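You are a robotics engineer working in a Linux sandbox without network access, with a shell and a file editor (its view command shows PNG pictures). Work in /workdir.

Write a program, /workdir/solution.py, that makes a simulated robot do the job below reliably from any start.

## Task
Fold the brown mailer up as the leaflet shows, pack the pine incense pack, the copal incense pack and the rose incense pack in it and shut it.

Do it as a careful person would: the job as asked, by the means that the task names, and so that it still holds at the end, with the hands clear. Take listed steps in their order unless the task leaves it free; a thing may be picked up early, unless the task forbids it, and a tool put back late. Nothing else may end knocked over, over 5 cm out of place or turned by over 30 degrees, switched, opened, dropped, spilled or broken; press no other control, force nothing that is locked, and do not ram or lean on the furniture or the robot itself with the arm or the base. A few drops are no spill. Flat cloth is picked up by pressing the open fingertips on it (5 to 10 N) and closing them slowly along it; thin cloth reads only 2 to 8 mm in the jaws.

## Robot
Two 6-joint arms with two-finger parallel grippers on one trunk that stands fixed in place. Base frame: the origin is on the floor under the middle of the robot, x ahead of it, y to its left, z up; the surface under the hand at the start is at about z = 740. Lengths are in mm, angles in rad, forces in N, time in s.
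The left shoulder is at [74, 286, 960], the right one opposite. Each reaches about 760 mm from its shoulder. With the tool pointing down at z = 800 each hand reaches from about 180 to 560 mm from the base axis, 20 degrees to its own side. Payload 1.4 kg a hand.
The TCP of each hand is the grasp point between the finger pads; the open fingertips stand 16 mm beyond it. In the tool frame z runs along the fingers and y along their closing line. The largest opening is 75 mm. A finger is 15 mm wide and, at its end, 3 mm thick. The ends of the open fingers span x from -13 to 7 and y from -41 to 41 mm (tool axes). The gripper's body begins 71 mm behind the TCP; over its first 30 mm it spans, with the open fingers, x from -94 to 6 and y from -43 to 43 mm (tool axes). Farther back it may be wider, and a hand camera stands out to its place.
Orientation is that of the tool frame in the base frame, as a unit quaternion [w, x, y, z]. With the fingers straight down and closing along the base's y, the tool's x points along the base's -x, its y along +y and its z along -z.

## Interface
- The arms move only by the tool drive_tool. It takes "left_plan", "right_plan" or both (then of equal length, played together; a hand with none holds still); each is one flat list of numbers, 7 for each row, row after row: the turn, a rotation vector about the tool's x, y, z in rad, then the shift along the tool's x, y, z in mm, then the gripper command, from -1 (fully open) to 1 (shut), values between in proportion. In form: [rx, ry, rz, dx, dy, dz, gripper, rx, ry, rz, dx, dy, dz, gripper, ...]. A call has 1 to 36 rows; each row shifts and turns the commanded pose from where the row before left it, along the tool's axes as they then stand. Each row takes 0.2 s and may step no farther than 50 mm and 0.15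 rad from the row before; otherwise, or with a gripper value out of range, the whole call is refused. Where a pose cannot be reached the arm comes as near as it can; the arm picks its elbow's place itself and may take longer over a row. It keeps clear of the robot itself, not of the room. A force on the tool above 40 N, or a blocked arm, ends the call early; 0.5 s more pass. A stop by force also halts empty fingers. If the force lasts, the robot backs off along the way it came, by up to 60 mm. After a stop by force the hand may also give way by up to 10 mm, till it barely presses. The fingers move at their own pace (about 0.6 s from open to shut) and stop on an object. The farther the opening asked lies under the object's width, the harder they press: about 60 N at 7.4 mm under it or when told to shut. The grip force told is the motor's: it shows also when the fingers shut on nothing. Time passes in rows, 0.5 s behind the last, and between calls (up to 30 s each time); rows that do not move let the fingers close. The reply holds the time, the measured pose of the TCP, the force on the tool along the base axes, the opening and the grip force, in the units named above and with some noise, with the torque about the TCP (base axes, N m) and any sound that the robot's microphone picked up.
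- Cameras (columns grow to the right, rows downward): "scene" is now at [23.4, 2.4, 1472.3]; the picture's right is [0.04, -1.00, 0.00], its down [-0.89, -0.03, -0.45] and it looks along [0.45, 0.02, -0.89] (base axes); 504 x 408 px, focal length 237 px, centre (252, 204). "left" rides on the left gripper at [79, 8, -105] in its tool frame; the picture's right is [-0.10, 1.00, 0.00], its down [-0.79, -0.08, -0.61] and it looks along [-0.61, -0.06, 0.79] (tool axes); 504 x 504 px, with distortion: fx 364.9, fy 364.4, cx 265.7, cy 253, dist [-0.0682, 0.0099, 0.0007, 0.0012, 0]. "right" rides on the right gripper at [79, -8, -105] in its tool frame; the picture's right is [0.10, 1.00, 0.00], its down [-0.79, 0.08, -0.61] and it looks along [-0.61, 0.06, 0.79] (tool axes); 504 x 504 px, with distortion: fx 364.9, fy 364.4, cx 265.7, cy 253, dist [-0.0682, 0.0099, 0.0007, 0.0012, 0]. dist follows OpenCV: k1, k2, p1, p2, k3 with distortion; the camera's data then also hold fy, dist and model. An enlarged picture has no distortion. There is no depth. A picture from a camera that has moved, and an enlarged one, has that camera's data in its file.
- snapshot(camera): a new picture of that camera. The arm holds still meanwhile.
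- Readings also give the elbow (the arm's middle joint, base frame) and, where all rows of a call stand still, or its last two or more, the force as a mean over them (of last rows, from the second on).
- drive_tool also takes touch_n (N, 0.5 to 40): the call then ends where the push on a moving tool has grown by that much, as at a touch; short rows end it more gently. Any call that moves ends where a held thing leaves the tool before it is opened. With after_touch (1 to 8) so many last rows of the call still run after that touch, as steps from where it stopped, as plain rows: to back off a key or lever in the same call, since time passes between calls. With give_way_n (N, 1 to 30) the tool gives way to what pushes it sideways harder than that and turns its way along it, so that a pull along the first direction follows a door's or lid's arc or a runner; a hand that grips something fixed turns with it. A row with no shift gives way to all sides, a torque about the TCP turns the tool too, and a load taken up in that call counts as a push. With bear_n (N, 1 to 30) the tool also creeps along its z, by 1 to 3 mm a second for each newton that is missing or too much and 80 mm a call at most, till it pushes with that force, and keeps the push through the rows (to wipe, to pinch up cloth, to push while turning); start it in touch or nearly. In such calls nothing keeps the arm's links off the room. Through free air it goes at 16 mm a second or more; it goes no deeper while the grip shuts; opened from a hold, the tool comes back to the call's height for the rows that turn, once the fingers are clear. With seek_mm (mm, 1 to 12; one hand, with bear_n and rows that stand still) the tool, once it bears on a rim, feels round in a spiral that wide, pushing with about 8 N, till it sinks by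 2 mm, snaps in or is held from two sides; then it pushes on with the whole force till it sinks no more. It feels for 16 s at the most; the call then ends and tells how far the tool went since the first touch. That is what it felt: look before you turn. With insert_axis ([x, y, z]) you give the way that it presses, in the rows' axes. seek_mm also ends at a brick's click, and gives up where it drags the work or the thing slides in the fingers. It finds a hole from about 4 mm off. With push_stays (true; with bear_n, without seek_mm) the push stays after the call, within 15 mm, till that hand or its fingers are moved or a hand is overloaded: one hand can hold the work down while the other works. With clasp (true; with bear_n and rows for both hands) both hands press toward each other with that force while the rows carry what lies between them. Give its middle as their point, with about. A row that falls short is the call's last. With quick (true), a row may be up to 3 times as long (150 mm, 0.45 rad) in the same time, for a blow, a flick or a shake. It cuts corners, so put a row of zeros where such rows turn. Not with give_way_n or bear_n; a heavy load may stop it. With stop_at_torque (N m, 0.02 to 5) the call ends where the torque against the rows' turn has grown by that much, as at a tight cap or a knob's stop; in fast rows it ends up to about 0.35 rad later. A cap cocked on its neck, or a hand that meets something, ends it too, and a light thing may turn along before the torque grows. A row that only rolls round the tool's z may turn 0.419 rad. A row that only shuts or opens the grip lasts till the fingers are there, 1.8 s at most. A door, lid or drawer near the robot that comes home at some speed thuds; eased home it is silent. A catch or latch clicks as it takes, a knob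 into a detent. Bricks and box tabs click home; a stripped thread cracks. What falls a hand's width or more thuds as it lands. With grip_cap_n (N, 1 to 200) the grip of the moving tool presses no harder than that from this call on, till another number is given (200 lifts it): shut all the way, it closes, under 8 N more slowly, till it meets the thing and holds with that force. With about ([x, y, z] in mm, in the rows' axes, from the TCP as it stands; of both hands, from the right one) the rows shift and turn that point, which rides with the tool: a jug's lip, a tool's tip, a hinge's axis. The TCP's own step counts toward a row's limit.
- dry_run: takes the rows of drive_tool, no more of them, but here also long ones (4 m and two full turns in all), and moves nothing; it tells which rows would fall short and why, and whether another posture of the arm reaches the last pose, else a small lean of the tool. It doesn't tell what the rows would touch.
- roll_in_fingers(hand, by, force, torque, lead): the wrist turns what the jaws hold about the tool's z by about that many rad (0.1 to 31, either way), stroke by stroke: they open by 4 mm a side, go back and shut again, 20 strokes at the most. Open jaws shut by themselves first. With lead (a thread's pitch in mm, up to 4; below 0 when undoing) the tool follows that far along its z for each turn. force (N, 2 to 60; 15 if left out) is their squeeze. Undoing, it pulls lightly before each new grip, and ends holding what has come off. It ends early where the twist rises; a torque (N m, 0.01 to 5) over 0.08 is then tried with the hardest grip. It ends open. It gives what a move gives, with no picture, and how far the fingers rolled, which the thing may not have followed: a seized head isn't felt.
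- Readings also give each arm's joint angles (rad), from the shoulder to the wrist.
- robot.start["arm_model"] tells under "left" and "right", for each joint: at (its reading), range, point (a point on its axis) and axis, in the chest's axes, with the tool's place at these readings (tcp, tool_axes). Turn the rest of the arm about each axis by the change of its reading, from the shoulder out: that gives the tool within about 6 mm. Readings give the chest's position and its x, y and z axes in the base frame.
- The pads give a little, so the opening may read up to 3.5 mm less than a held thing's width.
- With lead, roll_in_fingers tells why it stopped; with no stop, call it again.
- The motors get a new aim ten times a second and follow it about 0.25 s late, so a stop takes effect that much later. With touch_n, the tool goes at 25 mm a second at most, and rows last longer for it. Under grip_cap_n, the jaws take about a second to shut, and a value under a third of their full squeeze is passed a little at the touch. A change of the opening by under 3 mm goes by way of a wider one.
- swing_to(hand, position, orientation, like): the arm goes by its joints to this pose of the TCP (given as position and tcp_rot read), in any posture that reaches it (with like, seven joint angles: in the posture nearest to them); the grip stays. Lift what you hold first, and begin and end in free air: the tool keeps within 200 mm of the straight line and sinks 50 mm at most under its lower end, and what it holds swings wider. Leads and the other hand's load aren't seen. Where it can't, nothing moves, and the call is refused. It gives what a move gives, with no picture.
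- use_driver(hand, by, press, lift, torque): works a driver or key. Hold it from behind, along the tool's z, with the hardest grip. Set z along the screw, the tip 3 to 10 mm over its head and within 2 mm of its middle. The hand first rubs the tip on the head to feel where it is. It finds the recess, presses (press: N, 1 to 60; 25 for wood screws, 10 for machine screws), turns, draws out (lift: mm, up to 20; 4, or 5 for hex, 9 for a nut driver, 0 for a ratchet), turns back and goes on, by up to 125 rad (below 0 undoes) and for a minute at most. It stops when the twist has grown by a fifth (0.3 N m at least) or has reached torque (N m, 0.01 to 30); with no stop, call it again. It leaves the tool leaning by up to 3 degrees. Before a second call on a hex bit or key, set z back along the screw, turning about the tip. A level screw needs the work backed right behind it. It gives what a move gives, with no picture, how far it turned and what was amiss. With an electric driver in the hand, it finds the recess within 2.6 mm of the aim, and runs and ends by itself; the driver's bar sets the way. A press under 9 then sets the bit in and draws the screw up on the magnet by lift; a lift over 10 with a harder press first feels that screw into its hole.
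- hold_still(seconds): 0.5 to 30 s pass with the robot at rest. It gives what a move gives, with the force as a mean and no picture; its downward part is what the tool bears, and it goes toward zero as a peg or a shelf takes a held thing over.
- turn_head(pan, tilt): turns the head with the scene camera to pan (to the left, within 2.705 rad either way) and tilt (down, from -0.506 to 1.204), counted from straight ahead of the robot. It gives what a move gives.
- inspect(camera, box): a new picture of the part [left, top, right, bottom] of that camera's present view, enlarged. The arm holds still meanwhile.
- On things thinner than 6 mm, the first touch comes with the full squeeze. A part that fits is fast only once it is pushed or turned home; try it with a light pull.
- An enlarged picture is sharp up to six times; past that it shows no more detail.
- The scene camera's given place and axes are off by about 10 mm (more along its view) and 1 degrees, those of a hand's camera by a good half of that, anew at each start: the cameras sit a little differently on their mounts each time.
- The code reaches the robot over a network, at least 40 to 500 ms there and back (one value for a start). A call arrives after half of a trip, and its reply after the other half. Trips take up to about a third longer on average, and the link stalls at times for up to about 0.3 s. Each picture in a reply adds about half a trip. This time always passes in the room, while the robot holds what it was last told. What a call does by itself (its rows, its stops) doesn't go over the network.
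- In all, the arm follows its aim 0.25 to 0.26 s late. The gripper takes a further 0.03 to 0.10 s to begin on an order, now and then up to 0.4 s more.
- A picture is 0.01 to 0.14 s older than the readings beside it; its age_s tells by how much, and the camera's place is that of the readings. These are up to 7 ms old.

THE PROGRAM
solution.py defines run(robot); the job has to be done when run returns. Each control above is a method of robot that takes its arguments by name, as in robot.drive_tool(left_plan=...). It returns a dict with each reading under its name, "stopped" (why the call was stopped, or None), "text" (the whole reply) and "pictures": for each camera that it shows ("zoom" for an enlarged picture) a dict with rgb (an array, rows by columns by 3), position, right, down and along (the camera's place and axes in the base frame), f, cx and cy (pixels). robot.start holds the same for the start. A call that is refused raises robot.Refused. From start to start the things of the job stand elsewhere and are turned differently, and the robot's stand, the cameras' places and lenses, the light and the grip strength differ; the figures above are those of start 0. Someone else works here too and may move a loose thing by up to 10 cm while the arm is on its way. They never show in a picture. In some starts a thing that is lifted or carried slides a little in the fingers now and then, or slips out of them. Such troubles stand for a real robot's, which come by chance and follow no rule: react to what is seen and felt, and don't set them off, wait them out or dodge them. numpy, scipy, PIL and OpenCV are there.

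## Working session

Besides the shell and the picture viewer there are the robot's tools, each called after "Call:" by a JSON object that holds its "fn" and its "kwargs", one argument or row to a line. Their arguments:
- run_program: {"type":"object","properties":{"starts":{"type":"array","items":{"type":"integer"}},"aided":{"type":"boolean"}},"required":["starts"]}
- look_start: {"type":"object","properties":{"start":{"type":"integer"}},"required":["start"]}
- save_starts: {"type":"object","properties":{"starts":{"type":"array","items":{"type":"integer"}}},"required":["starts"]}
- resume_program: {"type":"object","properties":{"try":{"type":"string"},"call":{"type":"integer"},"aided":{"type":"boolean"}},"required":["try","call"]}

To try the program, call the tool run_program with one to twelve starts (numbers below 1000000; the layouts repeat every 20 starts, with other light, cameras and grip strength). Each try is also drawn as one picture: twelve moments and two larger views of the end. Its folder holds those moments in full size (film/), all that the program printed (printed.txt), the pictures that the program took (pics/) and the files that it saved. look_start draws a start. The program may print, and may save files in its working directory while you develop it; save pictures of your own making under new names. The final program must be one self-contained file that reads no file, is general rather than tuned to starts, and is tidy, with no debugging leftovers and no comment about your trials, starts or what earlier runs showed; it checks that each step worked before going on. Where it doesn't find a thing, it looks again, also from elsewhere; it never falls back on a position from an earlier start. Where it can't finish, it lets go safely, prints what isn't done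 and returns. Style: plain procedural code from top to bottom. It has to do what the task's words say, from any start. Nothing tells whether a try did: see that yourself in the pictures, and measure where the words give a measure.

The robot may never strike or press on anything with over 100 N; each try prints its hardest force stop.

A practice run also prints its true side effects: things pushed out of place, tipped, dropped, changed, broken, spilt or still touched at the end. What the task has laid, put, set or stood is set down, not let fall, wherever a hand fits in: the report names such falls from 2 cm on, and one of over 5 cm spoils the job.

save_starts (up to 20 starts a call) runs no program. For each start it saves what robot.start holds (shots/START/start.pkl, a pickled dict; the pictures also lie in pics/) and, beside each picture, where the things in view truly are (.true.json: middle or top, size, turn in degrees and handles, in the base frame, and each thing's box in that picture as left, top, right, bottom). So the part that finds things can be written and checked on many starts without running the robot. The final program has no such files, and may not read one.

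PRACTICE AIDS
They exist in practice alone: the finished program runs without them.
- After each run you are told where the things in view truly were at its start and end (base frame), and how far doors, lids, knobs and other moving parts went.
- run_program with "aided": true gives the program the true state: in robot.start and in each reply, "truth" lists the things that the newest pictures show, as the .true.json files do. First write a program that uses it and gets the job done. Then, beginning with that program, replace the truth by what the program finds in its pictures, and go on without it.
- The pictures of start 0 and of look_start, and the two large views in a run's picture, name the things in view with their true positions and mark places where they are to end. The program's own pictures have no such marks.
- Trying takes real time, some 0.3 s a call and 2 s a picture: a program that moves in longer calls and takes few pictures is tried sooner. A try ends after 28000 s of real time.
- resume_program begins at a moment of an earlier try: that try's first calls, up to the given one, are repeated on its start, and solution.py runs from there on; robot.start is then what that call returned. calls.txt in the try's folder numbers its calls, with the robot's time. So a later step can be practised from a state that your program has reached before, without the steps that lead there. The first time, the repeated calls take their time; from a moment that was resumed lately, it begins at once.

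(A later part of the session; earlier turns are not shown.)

```bash
cd /workdir && for s in 105 110; do echo == $s; grep -n "== tops" -A200 runs/074_start$s/debug.txt | cut -c1-250 | head -75; done
```

```text
== 105
141:== tops 886s call 418
142-   top [ -12.7 -110.6   69.3] B=89.0 F=79.5 Lt=77.3 Rbe=89.4 Rfe=89.3 Ri=96.4 Ro=89.6 Rt=84.0 | 385 -2 741 yaw -95 tilt 0
143-   top [-18.9 108.6  67.2] B=89.0 F=79.5 Lbe=89.4 Lfe=89.3 Li=95.7 Lo=89.6 Lt=84.2 Rt=82.9 | 385 -2 741 yaw -95 tilt 0
144-   locate [ 0. -0. -0.] {'back': 89, 'lid': -1} missed 0.000
145-   true Lt=83.4 Rt=82.9 | 385 -2 741 yaw -95 tilt 0 | mine [375.5  -2.   -4.2]
146-== folding the right wing 913s call 428
147-      live F=87.9 Lfe=89.4 Li=96.1 Lo=89.6 Lt=83.3 LID=0.7 Rbe=89.4 Ri=96.6 Rw=129.9 Ro=89.6 Rt=82.8 | 382 -3 741 yaw -95 tilt 0
148-   wing [-6.   5.4  2.7] 8.1 F=88.0 Lbe=89.4 Lfe=89.4 Li=96.1 Lo=89.6 Lt=83.3 LID=5.3 Rbe=89.4 Rw=172.0 Rt=82.8 | 382 -3 741 yaw -95 tilt 0
149-   locate [-1.8 -0.8  0. ] {'right wing': 94, 'back': 82, 'lid': -1} missed 0.000
150-   true Lt=83.3 Rw=93.6 Rt=82.8 | 382 -3 741 yaw -95 tilt 0 | mine [373.7  -2.7  -4.2]
151-== folding the left wing 950s call 444
152-      live F=87.5 Lbe=89.4 Li=96.2 Lw=126.6 Lo=89.6 Lt=83.2 LID=1.5 Rfe=89.4 Ri=96.7 Ro=89.6 Rt=82.7 | 382 -2 741 yaw -95 tilt 0
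153-   wing [-5.  -6.2  9.1] 7.8 F=87.5 Lbe=89.4 Li=96.3 Lw=172.0 Lo=89.6 Lt=83.1 LID=3.4 Rfe=89.4 Ri=96.7 Ro=89.6 Rt=82.6 | 382 -2 741 yaw -95 tilt 0
154-   locate [-0.5  0.2  0.1] {'left wing': 94, 'back': 84, 'lid': 0} missed 0.000
155-   true Lt=83.1 Rw=93.5 Rt=82.6 | 382 -2 741 yaw -95 tilt 0 | mine [373.2  -2.5  -4. ]
156-== folding the tuck flap 988s call 460
157-   tuck 1.9 B=83.3 Lbe=89.3 Li=96.3 Lw=94.4 Lo=89.6 Lt=83.1 LID=1.2 TUCK=-1.6 | 381 -2 741 yaw -94 tilt 0
158-   tuck [ 3.5 -0.3  5. ] 2.1 B=83.3 Lbe=89.3 Lfe=89.4 Li=96.3 Lw=94.4 Lo=89.6 Lt=83.1 LID=9.3 TUCK=15.6 | 377 -2 743 yaw -97 tilt 1
159-   tuck [ 8.7  2.6 -1.1] 2.1 B=86.1 F=87.3 Lbe=89.4 Lfe=89.4 Li=96.3 Lw=94.4 Lo=89.6 Lt=83.1 LID=13.2 TUCK=49.7 | 372 -3 743 yaw -104 tilt 2
160-   tuck [ 17.    5.9 -10.6] 2.5 B=90.9 F=87.2 Lbe=89.4 Lfe=89.4 Li=96.7 Lw=94.4 Lo=89.7 Lt=82.7 LID=23.3 TUCK=75.6 | 383 -1 751 yaw -109 tilt 5
161-   locate [-4.1 -2.  -7.4] {'tuck': 46, 'back': 92, 'lid': 5} missed 0.003
162-   true Lt=82.7 Rw=93.4 Rt=82.3 | 378 -4 741 yaw -102 tilt 0 | mine [369.1  -4.5 -11.5]
163-== lowering the lid 1019s call 473
164-   cradle (8, 66) [ 5.1 -0.8  5.6] 65.5 B=90.7 F=86.9 Lbe=89.4 Lfe=89.4 Li=96.7 Lw=94.4 Lo=89.6 Lt=82.7 LID=14.9 Rw=93.4 TUCK=43.3 | 378 -4 741 yaw -102 tilt 0
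165-   cradle (14, 82) [ 4.2 -0.4 11. ] 65.4 B=90.8 F=86.9 Lbe=89.4 Lfe=89.4 Li=96.7 Lw=96.4 Lo=89.6 Lt=82.7 LID=21.5 Rw=93.4 TUCK=54.9 | 378 -4 741 yaw -102 tilt 0
166-   cradle (17, 98) [-3.1 -0.6 10.8] 65.5 B=90.8 F=86.8 Lbe=89.4 Lfe=89.4 Li=96.7 Lw=110.5 Lo=89.6 Lt=82.7 LID=25.7 Rw=93.4 TUCK=70.9 | 378 -4 741 yaw -102 tilt 0
167-   cradle (20, 116) [-9.9 -1.8  7.1] 47.9 B=90.7 F=86.7 Lbe=89.4 Lfe=89.4 Li=96.8 Lw=109.1 Lo=89.6 Lt=82.6 LID=32.5 Rw=93.4 TUCK=84.0 | 383 -6 741 yaw -102 tilt 0
168-   cradle (27, 119) [-14.6  -2.5  -1.7] 48.3 B=90.7 F=86.6 Lbe=89.4 Lfe=89.4 Li=96.8 Lw=113.5 Lo=89.6 Lt=82.6 LID=44.3 Rw=93.4 TUCK=84.7 | 384 -7 741 yaw -102 tilt 0
169-   cradle (36, 120) [-16.4  -3.2  -6.4] 48.3 B=90.8 F=86.6 Lbe=89.4 Lfe=89.4 Li=96.8 Lw=94.4 Lo=89.7 Lt=82.6 LID=57.8 Rw=93.4 TUCK=77.3 | 386 -7 741 yaw -102 tilt 0
170-   cradle (45, 120) [-14.1  -3.9  -8.2] 49.2 B=90.9 F=86.4 Lbe=89.4 Lfe=89.4 Li=96.9 Lw=94.3 Lo=89.6 Lt=82.5 LID=65.9 Rw=92.4 TUCK=75.2 | 387 -7 741 yaw -102 tilt 0
171-   cradle (53, 119) [-12.6  -4.   -7.5] 49.4 B=90.9 F=86.4 Lbe=89.4 Lfe=89.4 Li=96.9 Lw=94.3 Lo=89.7 Lt=82.5 LID=70.3 Rw=89.6 TUCK=73.7 | 387 -7 741 yaw -102 tilt 0
172-   cradle (60, 116) [-11.1  -4.1 -11.4] 45.8 B=91.1 F=86.3 Lbe=89.4 Lfe=89.4 Li=97.0 Lw=94.3 Lo=89.6 Lt=82.4 LID=78.2 Rw=89.0 TUCK=61.6 | 390 -9 741 yaw -102 tilt 0
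173-   lid 63 [-10.1  -4.4  -7.6] B=91.1 F=86.2 Lbe=89.4 Lfe=89.4 Li=97.0 Lw=94.3 Lo=89.7 Lt=82.4 LID=76.2 Rw=89.0 TUCK=45.3 | 390 -9 741 yaw -102 tilt 0
174-   lid 70 [-0.5 -3.4 -4. ] B=91.1 F=86.1 Lbe=89.4 Lfe=89.4 Li=97.0 Lw=94.3 Lo=89.7 Lt=82.4 LID=75.9 Rw=89.0 TUCK=44.9 | 391 -9 741 yaw -102 tilt 0
175-   lid 84 [ 2.9 -3.6 -2.3] B=91.1 F=86.1 Lbe=89.4 Lfe=89.4 Li=97.0 Lw=94.1 Lo=89.7 Lt=82.4 LID=84.1 Rw=89.1 TUCK=40.4 | 391 -9 741 yaw -102 tilt 0
176-   lid 90 [ 3.5 -3.5 -0. ] B=91.1 F=85.3 Lbe=89.4 Lfe=89.4 Li=97.0 Lw=93.7 Lo=89.7 Lt=82.4 LID=85.9 Rt=82.0 TUCK=24.5 | 391 -9 741 yaw -102 tilt 0
177-      live F=85.3 Lbe=89.4 Lfe=89.4 Li=97.0 Lw=93.7 Lo=89.7 Lt=82.4 LID=51.8 Rw=89.1 Rt=82.0 TUCK=36.7 | 390 -9 741 yaw -102 tilt 0
178-   locate [11.5 -4.4  0.1] {'back': 90, 'lid': 87} missed 0.007
179-   true Rw=89.1 Ro=89.7 Rt=82.0 | 390 -9 741 yaw -102 tilt 0 | mine [380.6  -8.9 -11.4]
180-== front 1058s call 493
181-   front [-36.7 -54.3  59. ] [-93.8  85.1  18.6] B=91.1 F=79.9 Lw=93.5 LID=44.2 Rbe=89.4 Rfe=89.3 Ri=98.5 Rw=89.2 Ro=89.7 Rt=80.8 TUCK=22.5 | 438 -164 788 yaw -157 tilt 79
182-      live B=91.0 Lw=93.5 Lt=80.3 LID=40.8 Rbe=89.4 Rfe=89.3 Ri=98.5 Rw=89.2 Ro=89.7 Rt=80.8 TUCK=30.8 | 437 -164 788 yaw -157 tilt 80
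183-   locate [  7.  -92.  -25.6] {'back': 86, 'lid': 87} missed 0.049
184-   locate [  8.9 -90.9 -27.5] {'back': 74, 'lid': 76} missed 0.018
185-   true Rbe=89.4 Rfe=89.3 Ri=98.5 Ro=89.7 | 437 -164 788 yaw -157 tilt 80 | mine [389.5 -99.9 -38.9]
186-FAILED toppled ([('front', 1058.5)], ['shut_lid:1995', 'review:1830', 'CHECK:2106'])
== 110
124:== tops 635s call 386
125-   top [ -13.4 -108.    69.9] B=89.6 F=79.6 Lt=80.7 Rbe=89.4 Rfe=89.3 Ri=96.5 Ro=89.6 Rt=83.8 | 385 4 741 yaw -94 tilt 0
126-   top [-11.8 110.7  67.5] B=89.5 F=79.7 Lbe=89.4 Lfe=89.3 Li=95.8 Lw=0.8 Lo=89.6 Lt=84.5 Rt=82.2 | 385 4 741 yaw -94 tilt 0
127-   locate [-0.1  0.1 -0. ] {'back': 90, 'lid': -1} missed 0.000
128-   true Lfe=89.5 Lw=0.8 Lt=83.3 Rt=82.2 | 385 4 741 yaw -94 tilt 0 | mine [379.9   4.1  -4.1]
129-== folding the right wing 657s call 396
130-      live F=78.2 Lbe=89.4 Lfe=89.5 Li=97.6 Lo=89.6 Lt=81.8 Rbe=89.4 Ri=98.4 Rw=19.1 Rt=81.0 | 382 -1 741 yaw -84 tilt 0
131-   wing [-6.3  3.1 -2.5] 5.6 F=78.0 Lbe=89.4 Lfe=89.5 Li=97.7 Lo=89.6 Lt=81.6 LID=3.6 Rbe=89.4 Rw=19.1 Rt=80.8 TUCK=-1.8 | 378 -1 742 yaw -87 tilt 0
132-   locate [-15.2  -6.    8.6] {'right wing': 19, 'back': 88, 'lid': -1} missed 0.003
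133-   true Lw=0.7 Lt=81.4 Rfe=89.5 Rw=19.1 Ro=89.6 Rt=80.5 | 371 -2 741 yaw -85 tilt 0 | mine [364.7  -1.9   4.5]
134-== folding the right wing 689s call 413
135-   !! 699s the left forearm leant on something, up to 6 N
136-   !! 699s stopped in row 5 (left hand): the force on the tool passed its limit at 41 N (the readings are from after the stop); the commanded pose is now the measured one
137-   !! 699s the left forearm leant on something, up to 6 N
138-   !! 699s stopped in row 5 (left hand): the force on the tool passed its limit at 41 N (the readings are from after the stop); the commanded pose is now the measured one
139-STOPPED bend_wing stopped in row 5 (left hand): the force on the tool passed its limit at 41 N (the readings are from after the stop); the commanded pose is now the measured one
140- left aim [-59.5  39.9  67.3] at [-59.5  39.9  67.3] F [-0.2, -0.1, 1.1] gap 26.0 stopped in row 5 (left hand): the force on the tool passed its limit at 41 N (the readings are from after the stop); the commanded pose is now the measured one 
141- right aim [ -61.1 -330.1  158.9] at [ -61.1 -330.1  158.9] F [2.1, -0.5, 0.7] gap 75.0 stopped in row 5 (left hand): the force on the tool passed its limit at 41 N (the readings are from after the stop); the commanded pose is now the measured on
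142-   locate [ 3.7 -2.1  1. ] {'right wing': 19, 'back': 88, 'lid': -2} missed 0.000
143-   true Lw=0.7 Lt=80.8 Rfe=89.6 Rw=19.1 Ro=89.6 Rt=80.1 | 374 -4 741 yaw -85 tilt 0 | mine [368.4  -4.    5.4]
144-== folding the right wing 705s call 421
145-   !! 713s the left forearm leant on something, up to 6 N
146-      live B=79.3 F=29.2 Lfe=89.0 Li=98.9 Lo=89.5 LID=-2.2 Rbe=89.3 Ri=99.7 Rw=128.9 Ro=89.6 Rt=79.6 | 416 -6 765 yaw -86 tilt 29
147-   wing [-12.9   9.1   1.2] 7.4 B=79.2 F=32.4 Lfe=89.0 Li=98.9 Lo=89.5 LID=-14.8 Rbe=89.3 Ri=99.7 Rw=172.0 Ro=89.6 Rt=79.6 | 419 -1 767 yaw -83 tilt 32
148-   locate [20.2  1.2 -3.1] {'right wing': 99, 'back': 69, 'lid': -8} missed 0.009
149-   true Lfe=89.0 Lt=80.4 Rfe=89.0 | 430 1 741 yaw -83 tilt 0 | mine [388.6  -2.8   2.4]
150-== folding the left wing 736s call 437
151-      live B=79.1 F=25.3 Lbe=89.3 Li=99.0 Lw=141.2 Lo=89.5 Lt=80.4 LID=-1.1 Rfe=89.0 Ri=99.7 Ro=89.5 | 432 4 762 yaw -80 tilt 25
152-   wing [-6.1 -4.9 -0.2] 8.1 B=79.0 F=25.1 Lbe=89.3 Li=99.0 Lw=172.0 Lo=89.5 Lt=80.4 LID=-10.2 Rfe=89.0 Ri=99.8 Ro=89.5 | 434 2 762 yaw -82 tilt 25
153-   locate [-6.8 -4.4  4.9] {'left wing': 89, 'back': 74, 'lid': -7} missed 0.004
154-   true Lw=91.8 Lt=80.4 Rfe=89.0 | 439 1 741 yaw -83 tilt 0 | mine [381.8  -7.2   7.3]
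155-== folding the tuck flap 765s call 452
156-   tuck 2.2 B=79.0 Lbe=89.3 Lfe=89.0 Li=99.0 Lw=91.7 Lo=89.5 Lt=80.4 LID=-6.7 Rw=92.5 TUCK=-9.0 | 423 0 746 yaw -83 tilt 5
157-   tuck [-1.  -0.9  1.4] 2.2 B=79.0 Lbe=89.3 Lfe=89.0 Li=99.0 Lw=91.7 Lo=89.5 Lt=80.4 LID=6.8 Rw=92.5 Rt=79.5 TUCK=5.9 | 420 -1 749 yaw -84 tilt 8
158-   tuck [ 5.1  1.9 -8.1] 2.2 B=79.0 F=24.2 Lbe=89.3 Lfe=89.0 Li=99.0 Lw=91.7 Lo=89.5 Lt=80.4 LID=18.1 Rw=92.5 TUCK=35.9 | 406 -8 754 yaw -91 tilt 15
159-   tuck [ 10.7   3.7 -11.6] 2.2 B=79.1 F=24.2 Lbe=89.3 Lfe=89.0 Li=99.0 Lw=91.7 Lo=89.5 Lt=80.3 LID=41.4 Rw=92.5 TUCK=52.9 | 420 -1 760 yaw -94 tilt 13
160-   locate [-19.6   1.8  -4.1] {'tuck': 25, 'back': 75, 'lid': 5} missed 0.006
161-   true Lw=91.7 Lt=80.3 Rfe=89.0 Rt=79.5 | 422 -3 741 yaw -87 tilt 0 | mine [362.1  -5.5   3.2]
162-== folding the tuck flap 791s call 465
163-   tuck 2.2 B=79.1 F=24.2 Lbe=89.3 Lfe=89.0 Li=99.0 Lw=91.7 Lo=89.5 Lt=80.3 LID=23.3 Rw=92.5 TUCK=5.9 | 415 -3 742 yaw -88 tilt 0
164-   tuck [-3.6 -0.1 -4.9] 2.2 B=79.1 F=24.2 Lbe=89.3 Lfe=89.0 Li=99.0 Lw=91.7 Lo=89.5 Lt=80.3 LID=26.4 Rw=92.5 TUCK=22.6 | 412 -3 744 yaw -89 tilt 3
165-   tuck [ 5.3  1.2 -7.3] 2.2 B=79.1 F=24.2 Lbe=89.3 Lfe=89.0 Li=99.0 Lw=91.7 Lo=89.5 Lt=80.3 LID=36.1 Rw=92.5 TUCK=38.7 | 419 -7 754 yaw -93 tilt 13
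166-   tuck [11.1  3.4 -5.1] 2.2 B=79.1 F=24.3 Lbe=89.3 Lfe=89.0 Li=99.0 Lw=91.7 Lo=89.5 Lt=80.3 LID=56.8 Rw=92.5 TUCK=43.4 | 436 0 774 yaw -95 tilt 20
167-   locate [ 9.8  3.2 -2. ] {'tuck': 40, 'back': 75, 'lid': 6} missed 0.003
168-   true Lfe=89.0 Lw=91.6 Lt=80.3 Rt=79.5 | 431 -1 741 yaw -89 tilt 0 | mine [372.   -2.3   1.1]
169-== lowering the lid 815s call 478
170-   cradle (8, 66) [ 2.9 -1.6  3.5] 66.0 B=79.2 F=24.3 Lbe=89.3 Lfe=89.0 Li=99.0 Lw=91.6 Lo=89.5 Lt=80.3 LID=30.1 Rw=92.4 TUCK=19.2 | 431 -1 742 yaw -89 tilt 0
171-   cradle (14, 82) [1.9 0.1 6.3] 66.0 B=79.2 F=24.3 Lbe=89.3 Lfe=89.0 Li=99.0 Lw=91.6 Lo=89.5 Lt=80.3 LID=36.9 Rw=92.4 TUCK=22.5 | 430 -1 746 yaw -89 tilt 5
172-   cradle (17, 98) [2.1 0.5 3.9] 66.0 F=24.3 Lbe=89.3 Lfe=89.0 Li=99.0 Lw=91.6 Lo=89.5 Lt=80.3 LID=48.3 Rw=92.4 Rt=79.5 TUCK=22.5 | 431 -1 744 yaw -89 tilt 3
173-   cradle (20, 116) [ 0.6  0.  -0.2] 47.7 F=24.3 Lbe=89.3 Lfe=89.0 Li=99.0 Lw=91.6 Lo=89.5 Lt=80.3 LID=63.8 Rw=92.4 Rt=79.5 TUCK=22.5 | 431 -1 741 yaw -89 tilt 0
174-   cradle (27, 119) [-4.8  0.1 -9. ] 48.0 F=24.3 Lbe=89.3 Lfe=89.0 Li=99.0 Lw=91.6 Lo=89.5 Lt=80.3 LID=74.8 Rw=92.4 Rt=79.5 TUCK=16.7 | 431 -1 741 yaw -89 tilt 0
175-   cradle (36, 120) [-4.4  0.7 -9.1] 48.0 F=24.3 Lbe=89.3 Lfe=89.0 Li=99.0 Lw=91.6 Lo=89.5 Lt=80.3 LID=80.2 Rfe=89.0 Rt=79.5 TUCK=15.7 | 431 -1 741 yaw -89 tilt 0
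176-   cradle (45, 120) [ -8.1  -1.6 -12.7] 49.0 F=24.3 Lbe=89.3 Lfe=89.0 Li=99.0 Lw=91.6 Lo=89.5 Lt=80.3 LID=86.6 Rfe=89.0 Rt=79.5 TUCK=19.2 | 431 -1 743 yaw -89 tilt 2
177-   cradle (53, 119) [-13.1  -4.3 -18.2] 49.0 F=24.3 Lbe=89.3 Lfe=89.0 Li=99.0 Lw=91.6 Lo=89.5 Lt=80.3 LID=92.5 Rfe=89.0 Rt=79.5 TUCK=19.5 | 431 -1 745 yaw -89 tilt 4
178-   cradle (60, 116) [-12.7  -5.6 -17. ] 45.9 F=24.3 Lbe=89.3 Lfe=89.0 Li=99.0 Lw=91.6 Lo=89.5 Lt=80.3 LID=92.8 Rfe=89.0 Rt=79.5 TUCK=20.0 | 430 -1 746 yaw -89 tilt 6
179-   lid 63 [-17.   -6.3 -10.4] F=24.3 Lbe=89.3 Lfe=89.0 Li=99.0 Lw=91.6 Lo=89.5 Lt=80.3 LID=89.6 Rfe=89.0 Rt=79.5 TUCK=20.1 | 430 -1 750 yaw -89 tilt 11
180-   lid 70 [-11.   -5.5  -7.8] F=24.3 Lbe=89.3 Lfe=89.0 Li=99.0 Lw=91.6 Lo=89.5 Lt=80.3 LID=91.6 Rfe=89.0 Rt=79.5 TUCK=20.2 | 430 -1 746 yaw -89 tilt 5
181-   lid 84 [ -8.9  -5.7 -13.7] F=24.3 Lbe=89.3 Lfe=89.0 Li=99.1 Lw=89.4 Lo=89.5 Lt=80.3 LID=100.0 Rfe=89.0 Rt=79.5 TUCK=20.2 | 430 -1 748 yaw -89 tilt 8
182-   lid 90 [ -8.3  -5.7 -20.9] F=24.3 Lbe=89.3 Lfe=89.0 Li=99.1 Lw=89.4 Lo=89.5 Lt=80.3 LID=104.9 Rfe=89.0 Rt=79.5 TUCK=20.7 | 430 -1 747 yaw -89 tilt 7
183-      live F=24.3 Lbe=89.3 Lfe=89.0 Li=99.1 Lw=89.3 Lo=89.5 Lt=80.3 LID=71.4 Rfe=89.0 Rt=79.5 TUCK=20.8 | 431 -1 741 yaw -89 tilt 0
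184-   locate [ 2.2 -2.9  0.6] {'back': 74, 'lid': 88} missed 0.003
185-   true Lfe=89.0 Lt=80.3 Rfe=89.0 Rt=79.4 | 431 -3 741 yaw -88 tilt 0 | mine [374.2  -5.1   1.7]
186-== front 846s call 498
187-   front [-32.  -45.3  67.9] [-79.4  97.   28.4] B=79.3 F=24.4 Lfe=89.0 Li=99.1 Lw=89.3 Lo=89.5 Lt=80.2 LID=81.0 Rfe=89.0 Rt=79.4 TUCK=21.7 | 445 -63 751 yaw -87 tilt 12
188-      live B=79.3 F=24.4 Lbe=89.3 Lfe=89.0 Li=99.1 Lw=89.3 Lo=89.5 Lt=80.2 LID=60.4 Rfe=89.0 TUCK=21.6 | 456 -79 741 yaw -87 tilt 0
189-   locate [ 38.1 -78.8   4.9] {'back': 40, 'lid': 109} missed 0.151
190-   locate [136.7 -77.9  -7.6] {'back': 74, 'lid': 88} missed 0.278
191-FAILED the mailer isn't seen in the shape that it should have ([('front', 846.4)], ['shut_lid:1995', 'review:1829', 'locate:881'])
```

```bash
cd /workdir && for s in 100 103 106 109; do echo == $s; grep -n "== tops" -A200 runs/074_start$s/debug.txt | sed -E 's/ (Lbe|Lfe|Rbe|Rfe|Lo|Ro|Li|Ri)=[-0-9.]+//g' | cut -c1-200 | head -75; done
```

```text
== 100
144:== tops 745s call 418
145-   top [ -10.2 -109.9   68.9] B=90.0 F=79.8 Lt=80.4 Rt=84.7 | 385 -1 741 yaw -95 tilt 0
146-   top [-16.1 109.   69.2] B=89.9 F=79.8 Lt=84.9 Rt=83.3 | 385 -1 741 yaw -95 tilt 0
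147-   locate [ 0.  -0.1  0. ] {'back': 90, 'lid': -1} missed 0.000
148-   true Rt=83.3 | 385 -1 741 yaw -95 tilt 0 | mine [380.5  -1.   -4.1]
149-== folding the right wing 768s call 428
150-      live F=87.3 Lt=83.3 Rw=133.4 Rt=83.0 | 385 -4 741 yaw -95 tilt 0
151-   wing [-7.1  3.9  0.9] 8.4 F=87.3 Lt=83.3 LID=4.3 Rw=172.0 Rt=83.0 | 385 -4 741 yaw -95 tilt 0
152-   locate [ 0.8 -2.5 -0.1] {'right wing': 92, 'back': 83, 'lid': -1} missed 0.001
153-   true Rw=91.4 Rt=83.0 | 385 -4 741 yaw -95 tilt 0 | mine [381.2  -3.5  -4.3]
154-== folding the left wing 799s call 444
155-      live F=87.6 Lw=123.5 Lt=83.3 LID=2.4 Rt=83.0 | 387 -4 741 yaw -95 tilt 0
156-   wing [-6.1 -5.8  1.6] 7.8 F=87.6 Lw=172.0 Lt=83.3 LID=5.4 Rt=83.0 | 387 -4 742 yaw -95 tilt 0
157-   locate [1.7 0.1 0.1] {'left wing': 86, 'back': 84, 'lid': -1} missed 0.000
158-   true Lt=83.3 Rw=91.4 Rt=83.0 | 387 -4 741 yaw -95 tilt 0 | mine [382.9  -3.4  -4.2]
159-== folding the tuck flap 830s call 460
160-   tuck 2.0 B=82.0 Lw=85.1 Lt=83.3 LID=1.4 Rw=91.4 | 387 -3 742 yaw -95 tilt 0
161-   tuck [ 1.2 -1.8 -0.4] 2.0 B=81.8 F=87.5 Lw=85.1 Lt=83.3 LID=8.8 Rw=91.4 TUCK=18.0 | 385 -5 744 yaw -96 tilt 1
162-   tuck [ 4.8  1.1 -4.1] 2.0 B=83.3 F=87.4 Lw=85.1 Lt=83.3 LID=12.2 Rw=91.3 TUCK=54.5 | 379 -4 743 yaw -103 tilt 2
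163-   tuck [  8.3   4.8 -13.5] 2.6 B=88.1 F=87.2 Lw=85.1 Lt=83.3 LID=14.7 Rw=91.3 TUCK=88.2 | 387 0 750 yaw -105 tilt 4
164-   locate [-5.2 -0.5 -5.8] {'tuck': 44, 'back': 90, 'lid': 0} missed 0.000
165-   true Lt=83.3 Rw=91.3 Rt=82.9 | 382 -4 741 yaw -101 tilt 0 | mine [377.7  -3.9 -10.1]
166-== lowering the lid 857s call 473
167-   cradle (8, 66) [9.2 0.1 6. ] 65.8 B=88.1 F=86.9 Lw=85.1 Lt=83.3 LID=9.8 Rw=91.3 TUCK=59.5 | 382 -4 742 yaw -101 tilt 0
168-   cradle (14, 82) [5.9 0.2 8. ] 65.8 B=90.4 F=86.0 Lw=97.2 Lt=82.8 LID=13.4 Rw=91.3 TUCK=73.8 | 382 -4 741 yaw -101 tilt 0
169-   cradle (17, 98) [ 1.5 -0.4  7.1] 66.1 B=90.6 F=85.3 Lw=108.9 Lt=82.8 LID=17.5 Rw=91.3 TUCK=88.5 | 382 -4 741 yaw -101 tilt 0
170-   cradle (20, 116) [-2.8  0.4  7.4] 48.4 B=90.7 F=83.9 Lw=109.5 Lt=82.8 LID=18.8 Rw=91.3 TUCK=105.9 | 382 -4 741 yaw -101 tilt 0
171-   cradle (27, 119) [-3.1 -0.   2. ] 48.1 B=91.1 F=83.6 Lw=111.2 Lt=82.7 LID=25.0 Rw=91.3 TUCK=114.7 | 382 -4 741 yaw -101 tilt 0
172-   cradle (36, 120) [-2.9 -0.1  2.9] 47.0 B=91.1 F=83.5 Lw=91.1 Lt=82.7 LID=33.7 Rw=91.3 TUCK=117.4 | 381 -4 741 yaw -101 tilt 0
173-   cradle (45, 120) [-3.3 -1.3 -0.5] 49.0 B=91.1 F=83.4 Lw=91.1 Lt=82.7 LID=44.7 Rw=91.3 TUCK=117.3 | 381 -4 741 yaw -101 tilt 0
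174-   cradle (53, 119) [-7.9 -0.6 -0.7] 48.7 B=91.1 F=83.2 Lw=91.1 Lt=82.6 LID=54.7 Rw=91.3 TUCK=111.3 | 381 -4 741 yaw -101 tilt 0
175-   cradle (60, 116) [-7.7 -1.8 -4.4] 46.1 B=91.1 F=80.5 Lw=91.0 Lt=82.6 LID=66.3 Rw=90.6 TUCK=103.0 | 382 -4 741 yaw -101 tilt 0
176-   lid 63 [-7.7 -1.7 -4.4] B=91.1 F=80.4 Lw=91.0 Lt=82.6 LID=67.6 Rw=90.2 TUCK=100.4 | 381 -4 741 yaw -101 tilt 0
177-   lid 70 [ 2.  -1.3 -1.1] B=90.9 F=80.2 Lw=91.0 Lt=82.6 LID=65.6 Rw=90.2 TUCK=100.5 | 382 -4 741 yaw -101 tilt 0
178-   lid 84 [ 3.  -1.8 -4.3] B=90.9 F=80.2 Lw=89.4 Lt=82.6 LID=85.2 Rw=89.1 TUCK=92.5 | 382 -4 741 yaw -101 tilt 0
179-   lid 90 [ 3.6 -1.2 -5.2] B=90.9 F=80.2 Lw=88.9 Lt=82.5 LID=92.0 Rt=82.0 TUCK=87.3 | 382 -4 741 yaw -101 tilt 0
180-      live B=90.9 F=80.2 Lw=89.0 Lt=82.5 LID=92.0 Rt=82.0 TUCK=87.3 | 382 -4 741 yaw -101 tilt 0
181-   locate [-0.9  0.9 -0.2] {'back': 89, 'lid': 88} missed 0.000
182-   true Lt=82.5 Rt=82.0 | 382 -4 741 yaw -101 tilt 0 | mine [376.8  -3.  -10.3]
183-== front 896s call 497
184-   front [-46.9 -46.9  55.3] [-10.5  52.5  70.9] F=89.3 Lw=89.1 Lt=82.2 LID=91.8 Rw=89.2 TUCK=87.8 | 382 -4 741 yaw -101 tilt 0
185-      live F=83.0 Lw=89.2 Lt=82.1 LID=91.8 Rt=82.0 TUCK=87.7 | 382 -4 741 yaw -101 tilt 0
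186-   locate [ 0.1 -0.3  0.2] {'back': 89, 'lid': 87} missed 0.001
187-   true Lt=82.1 Rt=82.0 | 382 -4 741 yaw -101 tilt 0 | mine [376.9  -3.4 -10.1]
== 103
142:== tops 754s call 401
143-   top [ -10.7 -109.2   72. ] B=90.2 F=79.8 Lt=80.6 Rt=84.9 | 373 8 741 yaw -93 tilt 0
144-   top [-10.3 109.   69.1] B=90.1 F=79.9 Lt=85.1 Rt=83.5 | 373 8 741 yaw -93 tilt 0
145-   locate [0.1 0.1 0. ] {'back': 91, 'lid': -1} missed 0.000
146-   true Lt=83.8 Rt=83.5 | 373 8 741 yaw -93 tilt 0 | mine [381.6   1.2  -4.2]
147-== folding the right wing 778s call 411
148-   !! 788s stopped in row 5 (left hand): the force on the tool passed its limit at 42 N (the readings are from after the stop); the commanded pose is now the measured one
149-   !! 788s stopped in row 5 (left hand): the force on the tool passed its limit at 42 N (the readings are from after the stop); the commanded pose is now the measured one
150-STOPPED bend_wing stopped in row 5 (left hand): the force on the tool passed its limit at 42 N (the readings are from after the stop); the commanded pose is now the measured one
151- left aim [-47.   38.   74.6] at [-47.   38.   74.6] F [-0.1, 1.0, 2.3] gap 26.1 stopped in row 5 (left hand): the force on the tool passed its limit at 42 N (the readings are from after the stop)
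152- right aim [ -27.2 -343.9  158. ] at [ -27.2 -343.9  158. ] F [1.0, 0.7, -0.5] gap 0.0 stopped in row 5 (left hand): the force on the tool passed its limit at 42 N (the readings are from after the
153-   locate [-0.5 -0.1 -0.1] {'right wing': 0, 'back': 90, 'lid': -1} missed 0.000
154-   true Lt=83.8 Rt=83.5 | 373 8 741 yaw -94 tilt 0 | mine [381.1   1.1  -4.3]
155-== folding the right wing 796s call 419
156-      live F=86.8 Lt=83.6 Rw=132.0 Rt=83.4 | 376 6 741 yaw -93 tilt 0
157-   wing [-6.9  4.7 -0.2] 8.1 F=86.8 Lt=83.5 LID=4.2 Rw=172.0 Rt=83.2 | 376 6 741 yaw -93 tilt 0
158-   locate [ 4.7 -1.7 -0. ] {'right wing': 94, 'back': 87, 'lid': -2} missed 0.000
159-   true Lt=83.5 Rw=90.7 Rt=83.2 | 376 6 741 yaw -93 tilt 0 | mine [385.8  -0.6  -4.3]
160-== folding the left wing 829s call 435
161-      live F=87.0 Lw=125.3 Lt=83.5 LID=1.1 Rt=83.2 | 381 6 741 yaw -94 tilt 0
162-   wing [-6.4 -4.   0.4] 7.8 F=87.1 Lw=172.0 Lt=83.4 LID=5.6 Rt=83.1 | 381 6 742 yaw -94 tilt 0
163-   locate [ 3.1  0.3 -0.1] {'left wing': 92, 'back': 86, 'lid': -3} missed 0.000
164-   true Lt=83.4 Rw=90.7 Rt=83.1 | 381 7 741 yaw -94 tilt 0 | mine [388.9  -0.3  -4.4]
165-== folding the tuck flap 862s call 451
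166-   tuck 2.0 B=82.9 Lw=92.7 Lt=83.4 LID=2.0 TUCK=-1.2 | 379 7 742 yaw -93 tilt 0
167-   tuck [-0.  -0.3 -2.7] 2.3 B=82.8 Lw=92.7 Lt=83.4 LID=8.6 TUCK=16.1 | 380 4 744 yaw -95 tilt 1
168-   tuck [ 3.1  2.3 -6.4] 2.0 B=83.1 F=86.9 Lw=92.7 Lt=83.3 LID=11.6 TUCK=52.4 | 380 4 744 yaw -100 tilt 3
169-   tuck [  4.5   4.6 -12.7] 2.6 B=87.3 F=86.8 Lw=92.7 Lt=83.1 LID=14.4 Rw=90.7 TUCK=88.0 | 387 11 750 yaw -103 tilt 4
170-   locate [-1.2  0.4 -4.9] {'tuck': 79, 'back': 89, 'lid': -3} missed 0.000
171-   true Lt=83.1 Rw=90.7 Rt=82.8 | 380 7 741 yaw -98 tilt 0 | mine [387.7   0.2  -9.3]
172-== lowering the lid 889s call 464
173-   cradle (8, 66) [7.4 1.  6.7] 65.8 B=87.4 F=86.6 Lw=92.6 Lt=83.1 LID=10.1 Rw=90.7 TUCK=61.2 | 380 8 742 yaw -98 tilt 0
174-   cradle (14, 82) [3.9 1.1 9.5] 65.8 B=90.6 F=86.5 Lw=95.6 Lt=82.8 LID=13.3 Rw=90.7 TUCK=72.8 | 380 8 741 yaw -98 tilt 0
175-   cradle (17, 98) [-0.4  0.5 11.6] 65.8 B=91.1 F=86.5 Lw=109.7 Lt=82.8 LID=16.0 Rw=90.7 TUCK=85.5 | 380 8 741 yaw -98 tilt 0
176-   cradle (20, 116) [-2.6  0.6 10. ] 47.8 B=91.1 F=86.4 Lw=110.5 Lt=82.8 LID=17.7 Rw=90.7 TUCK=105.2 | 380 8 741 yaw -98 tilt 0
177-   cradle (27, 119) [-3.1  0.4  1.9] 47.6 B=91.1 F=86.3 Lw=112.8 Lt=82.8 LID=26.4 Rw=90.7 TUCK=114.9 | 380 7 741 yaw -99 tilt 0
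178-   cradle (36, 120) [-2.3  0.1  4.3] 48.1 B=91.1 F=86.2 Lw=112.8 Lt=82.7 LID=33.2 Rw=90.7 TUCK=114.9 | 380 7 741 yaw -99 tilt 0
179-   cradle (45, 120) [-4.7 -0.3 -1.6] 49.3 B=91.1 F=86.0 Lw=92.6 Lt=82.7 LID=47.6 Rw=90.7 TUCK=115.0 | 379 7 741 yaw -99 tilt 0
180-   cradle (53, 119) [-7.9 -1.  -8.8] 47.3 B=91.1 F=83.0 Lw=92.6 Lt=82.7 LID=66.9 Rw=88.9 TUCK=105.3 | 382 7 741 yaw -98 tilt 0
181-   cradle (60, 116) [-6.2 -0.1 -8.7] 46.1 B=91.1 F=80.3 Lw=92.6 Lt=82.7 LID=70.6 Rw=88.9 TUCK=103.3 | 382 6 741 yaw -98 tilt 0
182-   lid 63 [-4.5 -0.4 -6.6] B=91.1 F=80.3 Lw=92.6 Lt=82.7 LID=69.9 Rw=88.9 TUCK=99.8 | 382 6 741 yaw -98 tilt 0
183-   lid 70 [ 4.2 -0.2 -3. ] B=90.9 F=80.2 Lw=92.6 Lt=82.7 LID=68.8 Rw=88.9 TUCK=99.9 | 383 6 741 yaw -98 tilt 0
184-   lid 84 [ 7.  -0.6 -0.3] B=90.9 F=80.2 Lw=92.7 Lt=82.7 LID=79.0 Rw=89.0 TUCK=96.0 | 383 6 741 yaw -98 tilt 0
185-   lid 90 [ 7.6 -0.4  3.6] B=90.9 F=80.2 Lw=92.7 Lt=82.7 LID=79.1 Rw=89.0 TUCK=96.0 | 383 6 741 yaw -98 tilt 0
186-      live F=80.1 Lw=92.7 Lt=82.7 LID=64.7 Rw=89.0 Rt=82.0 TUCK=100.5 | 382 6 741 yaw -98 tilt 0
187-   locate [2.5 0.  0.2] {'back': 89, 'lid': 88} missed 0.000
188-   true Lt=82.7 Rw=89.0 Rt=82.0 | 382 6 741 yaw -98 tilt 0 | mine [390.3   0.2  -9. ]
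189-== front 927s call 485
190-   front [-46.6 -44.1  53.8] [-8.1 50.6 79.8] F=90.7 Lw=94.1 Lt=82.6 LID=79.9 Rw=89.0 Rt=82.0 TUCK=98.9 | 383 6 741 yaw -98 tilt 0
191-      live F=80.2 Lw=92.8 Lt=82.6 LID=79.2 Rt=82.0 TUCK=95.6 | 383 6 741 yaw -98 tilt 0
192-   locate [1.2 0.4 0.4] {'back': 89, 'lid': 87} missed 0.001
193-   true Lt=82.6 Rt=82.0 | 383 6 741 yaw -98 tilt 0 | mine [391.4   0.6  -8.7]
== 106
122:== tops 670s call 381
123-   top [ -14.1 -109.    69.2] B=90.1 F=79.7 Lt=80.4 Rt=83.9 | 386 0 741 yaw -93 tilt 0
124-   top [-13.2 109.4  69.5] B=90.0 F=79.7 Lt=84.7 Rt=82.7 | 386 0 741 yaw -93 tilt 0
125-   locate [-0.  -0.1  0. ] {'back': 90, 'lid': 0} missed 0.000
126-   true Rt=82.7 | 386 0 741 yaw -93 tilt 0 | mine [378.1  -2.7  -4.2]
127-== folding the right wing 693s call 391
128-      live F=86.6 Lt=83.2 LID=1.0 Rw=129.2 Rt=82.6 | 387 0 741 yaw -93 tilt 0
129-   wing [-6.6  3.4  1. ] 8.0 F=86.7 Lt=83.1 LID=4.0 Rw=172.0 Rt=82.5 | 387 0 741 yaw -93 tilt 0
130-   locate [ 1.5 -0.1  0.2] {'right wing': 93, 'back': 83, 'lid': 0} missed 0.000
131-   true Rw=92.2 Rt=82.5 | 387 0 741 yaw -93 tilt 0 | mine [379.6  -2.7  -4. ]
132-== folding the left wing 724s call 407
133-      live F=88.0 Lw=123.4 Lt=83.1 LID=2.6 Rt=82.4 | 389 0 741 yaw -93 tilt 0
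134-   wing [-6.6 -6.7  2.1] 7.3 F=88.1 Lw=172.0 Lt=83.0 LID=4.3 Rt=82.3 | 389 0 742 yaw -93 tilt 0
135-   locate [ 1.5 -0.2 -0.3] {'left wing': 90, 'back': 86, 'lid': 0} missed 0.000
136-   true Lt=83.0 Rw=92.2 Rt=82.2 | 389 0 741 yaw -93 tilt 0 | mine [381.1  -2.9  -4.3]
137-== folding the tuck flap 754s call 423
138-   tuck 2.1 Lw=90.5 Lt=82.9 LID=2.3 TUCK=-1.2 | 387 0 742 yaw -93 tilt 0
139-   tuck [ 2.3  0.9 -1.2] 2.1 Lw=90.5 Lt=82.9 LID=8.0 TUCK=18.2 | 385 0 744 yaw -96 tilt 1
140-   tuck [ 5.4  1.8 -4.8] 2.1 Lw=90.5 Lt=82.9 LID=12.2 TUCK=52.5 | 385 1 744 yaw -101 tilt 3
141-   tuck [  6.3   2.6 -12.4] 2.4 B=88.8 F=87.9 Lw=90.5 Lt=82.9 LID=14.8 TUCK=88.4 | 392 10 751 yaw -103 tilt 5
142-   locate [-4.5  4.3 -5.7] {'tuck': 44, 'back': 90, 'lid': 0} missed 0.000
143-   true Lt=82.9 Rw=92.1 Rt=82.0 | 384 4 741 yaw -99 tilt 0 | mine [376.6   1.3 -10. ]
144-== lowering the lid 780s call 436
145-   cradle (8, 66) [ 8.7 -0.2  5.6] 65.8 B=88.8 F=87.8 Lw=90.5 Lt=82.8 LID=9.5 Rw=92.1 TUCK=58.9 | 384 4 741 yaw -99 tilt 0
146-   cradle (14, 82) [ 5.9 -0.   9.9] 65.8 B=90.7 F=87.7 Lw=92.5 Lt=82.5 LID=13.2 Rw=92.1 TUCK=70.9 | 384 4 742 yaw -99 tilt 0
147-   cradle (17, 98) [ 0.  -1.3  9. ] 65.8 B=91.1 F=87.6 Lw=106.7 Lt=82.5 LID=17.8 Rw=92.1 TUCK=84.6 | 384 4 741 yaw -99 tilt 0
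148-   cradle (20, 116) [-6.2 -0.9  5.1] 47.9 B=91.1 F=87.6 Lw=109.0 Lt=82.5 LID=21.7 Rw=92.1 TUCK=103.8 | 384 4 741 yaw -99 tilt 0
149-   cradle (27, 119) [-5.8 -1.1  1.6] 45.8 B=91.1 F=87.4 Lw=110.0 Lt=82.5 LID=29.1 Rw=92.1 TUCK=111.5 | 384 4 741 yaw -99 tilt 0
150-   cradle (36, 120) [-4.8 -1.1 -0. ] 46.9 B=91.1 F=87.3 Lw=90.5 Lt=82.5 LID=36.7 Rw=92.1 TUCK=116.5 | 383 4 741 yaw -99 tilt 0
151-   cradle (45, 120) [-5.  -1.5 -0.8] 46.9 B=91.1 F=87.2 Lw=90.5 Lt=82.4 LID=46.3 Rw=92.1 TUCK=117.3 | 383 4 741 yaw -99 tilt 0
152-   cradle (53, 119) [-8.1 -2.9 -4.6] 49.0 B=91.1 F=87.1 Lw=90.5 Lt=82.4 LID=59.1 Rw=89.8 TUCK=110.0 | 382 4 741 yaw -99 tilt 0
153-   cradle (60, 116) [-8.2 -1.9 -5.9] 46.5 B=91.1 F=82.0 Lw=90.5 Lt=82.4 LID=67.1 Rw=89.1 Rt=81.4 TUCK=102.9 | 384 4 741 yaw -99 tilt 0
154-   lid 63 [-7.3 -1.7 -4.1] B=91.1 F=79.9 Lw=90.5 Lt=82.4 LID=67.3 Rw=89.1 TUCK=100.1 | 383 4 741 yaw -99 tilt 0
155-   lid 70 [-0.5 -1.3 -0.8] B=90.9 F=79.9 Lw=90.5 Lt=82.4 LID=66.9 Rw=89.1 TUCK=100.0 | 383 4 741 yaw -99 tilt 0
156-   lid 84 [ 0.5 -1.5 -4.2] B=90.9 F=79.8 Lw=89.8 Lt=82.4 LID=86.3 Rt=81.4 TUCK=91.7 | 383 4 741 yaw -99 tilt 0
157-   lid 90 [ 1.1 -1.7 -1.4] B=91.1 F=79.8 Lw=89.7 Lt=82.4 LID=86.6 Rt=81.4 TUCK=91.5 | 383 4 741 yaw -99 tilt 0
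158-      live B=91.1 F=79.8 Lw=89.6 Lt=82.4 LID=83.5 Rt=81.4 TUCK=93.5 | 383 4 741 yaw -99 tilt 0
159-   locate [-0.9  0.5  0.2] {'back': 90, 'lid': 88} missed 0.001
160-   true Lt=82.4 Rt=81.4 | 383 4 741 yaw -99 tilt 0 | mine [375.7   1.9  -9.8]
161-== front 819s call 459
162-   front [-41.4 -50.2  53.9] [-7.4 53.7 69.9] F=89.3 Lw=89.2 Lt=81.9 LID=91.8 Rw=89.2 TUCK=87.8 | 388 3 741 yaw -96 tilt 0
163-      live B=91.1 F=89.0 Lw=89.2 Lt=81.9 LID=91.8 TUCK=87.8 | 388 3 741 yaw -96 tilt 0
164-   locate [ 4.3 -2.9  3. ] {'back': 90, 'lid': 87} missed 0.000
165-   true Lt=81.9 Rt=81.4 | 388 3 741 yaw -96 tilt 0 | mine [380.   -1.   -6.8]
== 109
138:== tops 746s call 422
139-   top [ -11.  -109.7   68. ] B=82.6 F=82.0 Lt=80.0 Rt=88.6 | 384 5 741 yaw -93 tilt 0
140-   top [-12.  112.9  70.9] B=82.5 F=82.0 Lt=88.7 Rt=87.6 | 384 5 741 yaw -93 tilt 0
141-   locate [-0.1  0.1 -0. ] {'back': 84, 'lid': -2} missed 0.000
142-   true Lt=87.7 Rt=87.6 | 384 5 741 yaw -93 tilt 0 | mine [382.8  -3.5  -4.1]
143-== folding the right wing 770s call 432
144-      live F=87.4 Lt=87.5 LID=1.2 Rw=125.4 Rt=87.3 | 384 5 741 yaw -92 tilt 0
145-   wing [-6.9  6.   1. ] 8.0 F=87.5 Lt=87.5 LID=5.9 Rw=172.0 Rt=87.3 | 384 5 741 yaw -92 tilt 0
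146-   locate [ 0.3 -0.9  0.2] {'right wing': 91, 'back': 83, 'lid': -1} missed 0.000
147-   true Lt=87.5 Rw=90.8 Rt=87.3 | 385 5 741 yaw -92 tilt 0 | mine [383.1  -4.4  -3.9]
148-== folding the left wing 802s call 448
149-      live F=87.1 Lw=121.6 Lt=87.4 LID=1.0 Rt=87.3 | 386 5 741 yaw -92 tilt 0
150-   wing [-6.1 -6.5  5.8] 7.6 F=87.2 Lw=172.0 Lt=87.4 LID=4.9 Rt=87.3 | 386 5 741 yaw -92 tilt 0
151-   locate [ 0.4 -0.2  0.1] {'left wing': 92, 'back': 86, 'lid': -1} missed 0.001
152-   true Lt=87.4 Rw=90.7 Rt=87.3 | 386 5 741 yaw -92 tilt 0 | mine [383.5  -4.6  -3.8]
153-== folding the tuck flap 835s call 464
154-   tuck 2.1 B=81.7 F=87.2 Lw=92.1 Lt=87.4 LID=2.7 Rw=90.7 | 381 6 742 yaw -92 tilt 0
155-   tuck [ 1.7 -0.6 -1.1] 2.1 B=81.6 F=87.1 Lw=92.1 Lt=87.4 LID=7.4 Rw=90.7 TUCK=19.9 | 376 6 744 yaw -95 tilt 1
156-   tuck [ 6.   0.6 -6.4] 2.1 B=81.7 F=87.1 Lw=92.1 Lt=87.4 LID=12.0 Rw=90.7 TUCK=54.3 | 375 9 744 yaw -101 tilt 3
157-   tuck [  7.7   2.5 -15.6] 2.9 B=87.3 F=87.0 Lw=92.1 Lt=87.3 LID=15.0 Rw=90.7 TUCK=88.2 | 385 17 752 yaw -105 tilt 5
158-   locate [-7.9  5.7 -6.9] {'tuck': 44, 'back': 89, 'lid': -1} missed 0.000
159-   true Lw=92.1 Lt=87.3 Rw=90.7 Rt=87.1 | 377 11 741 yaw -99 tilt 0 | mine [375.7   1.1 -10.7]
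160-== lowering the lid 861s call 477
161-   cradle (8, 66) [ 7.6 -1.4  3.8] 65.9 B=87.4 F=86.9 Lw=92.0 LID=10.7 Rw=90.7 Rt=87.1 TUCK=62.9 | 377 11 741 yaw -99 tilt 0
162-   cradle (14, 82) [ 2.9 -0.9  7.1] 65.9 B=91.1 F=86.8 Lw=92.0 LID=13.7 Rw=90.7 Rt=86.2 TUCK=74.4 | 377 11 741 yaw -99 tilt 0
163-   cradle (17, 98) [-0.9  0.2  6.4] 65.9 B=91.1 F=86.7 Lw=92.0 LID=17.7 Rw=101.2 Rt=86.2 TUCK=89.3 | 377 11 741 yaw -99 tilt 0
164-   cradle (20, 116) [-5.9  0.3  4.3] 48.3 B=91.1 F=86.7 Lw=92.0 LID=21.3 Rw=102.2 Rt=86.2 TUCK=107.1 | 377 11 741 yaw -99 tilt 0
165-   cradle (27, 119) [-6.2  1.  -2.4] 48.3 B=91.1 F=86.6 Lw=92.0 LID=30.2 Rw=104.6 Rt=86.2 TUCK=114.6 | 377 11 741 yaw -99 tilt 0
166-   cradle (36, 120) [-9.7  2.4 -5.5] 48.3 B=91.1 F=86.6 Lw=92.0 LID=47.5 Rw=90.8 Rt=86.2 TUCK=106.8 | 379 11 741 yaw -99 tilt 0
167-   cradle (45, 120) [-8.1  2.6 -2.7] 50.0 B=91.1 F=86.0 Lw=92.0 LID=52.6 Rw=90.7 Rt=86.2 TUCK=106.9 | 379 11 742 yaw -99 tilt 0
168-   cradle (53, 119) [-10.4   3.4  -9. ] 46.9 B=91.1 F=83.4 Lw=92.0 LID=68.5 Rw=90.3 Rt=86.1 TUCK=102.2 | 379 11 741 yaw -99 tilt 0
169-   cradle (60, 116) [-7.   2.7 -9.6] 46.2 B=91.1 F=80.9 Lw=92.0 Lt=86.4 LID=72.0 Rw=88.9 Rt=86.1 TUCK=99.5 | 382 11 741 yaw -100 tilt 0
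170-   lid 63 [-5.7  2.4 -6.9] B=91.1 F=80.9 Lw=92.0 LID=72.0 Rw=88.9 Rt=86.1 TUCK=99.5 | 382 11 741 yaw -100 tilt 0
171-   lid 70 [ 2.8  1.4 -4.7] B=91.0 F=80.9 Lw=92.0 LID=72.9 Rw=88.9 Rt=85.9 TUCK=99.1 | 381 11 741 yaw -100 tilt 0
172-   lid 84 [ 4.7  0.8 -5.8] B=91.0 F=80.9 Lw=92.0 LID=89.2 Rw=89.1 Rt=85.8 TUCK=89.8 | 381 11 741 yaw -100 tilt 0
173-   lid 90 [ 5.3 -0.2 -3.6] B=91.0 F=80.9 Lt=86.4 LID=91.9 Rw=89.2 Rt=85.8 TUCK=87.5 | 381 11 741 yaw -100 tilt 0
174-      live B=91.0 F=80.9 Lt=86.3 LID=91.9 Rw=89.2 Rt=85.8 TUCK=87.5 | 381 11 741 yaw -100 tilt 0
175-   locate [ 3.2  1.4 -0.6] {'back': 89, 'lid': 88} missed 0.001
176-   true Lt=86.3 Rt=85.8 | 381 11 741 yaw -100 tilt 0 | mine [378.8   2.5 -11.3]
177-== front 895s call 498
178-   front [-41.4 -49.4  54.1] [-10.6  53.3  71.1] F=89.3 Lw=92.0 Lt=86.3 LID=91.8 Rw=89.2 TUCK=87.8 | 385 11 741 yaw -97 tilt 0
179-      live B=91.1 F=87.4 Lw=92.0 Lt=86.3 LID=91.8 TUCK=87.8 | 385 11 741 yaw -97 tilt 0
180-   locate [ 4.2 -1.   2.7] {'back': 89, 'lid': 87} missed 0.003
181-   true Lt=86.3 Rt=85.7 | 385 11 741 yaw -97 tilt 0 | mine [383.    1.5  -8.6]
```

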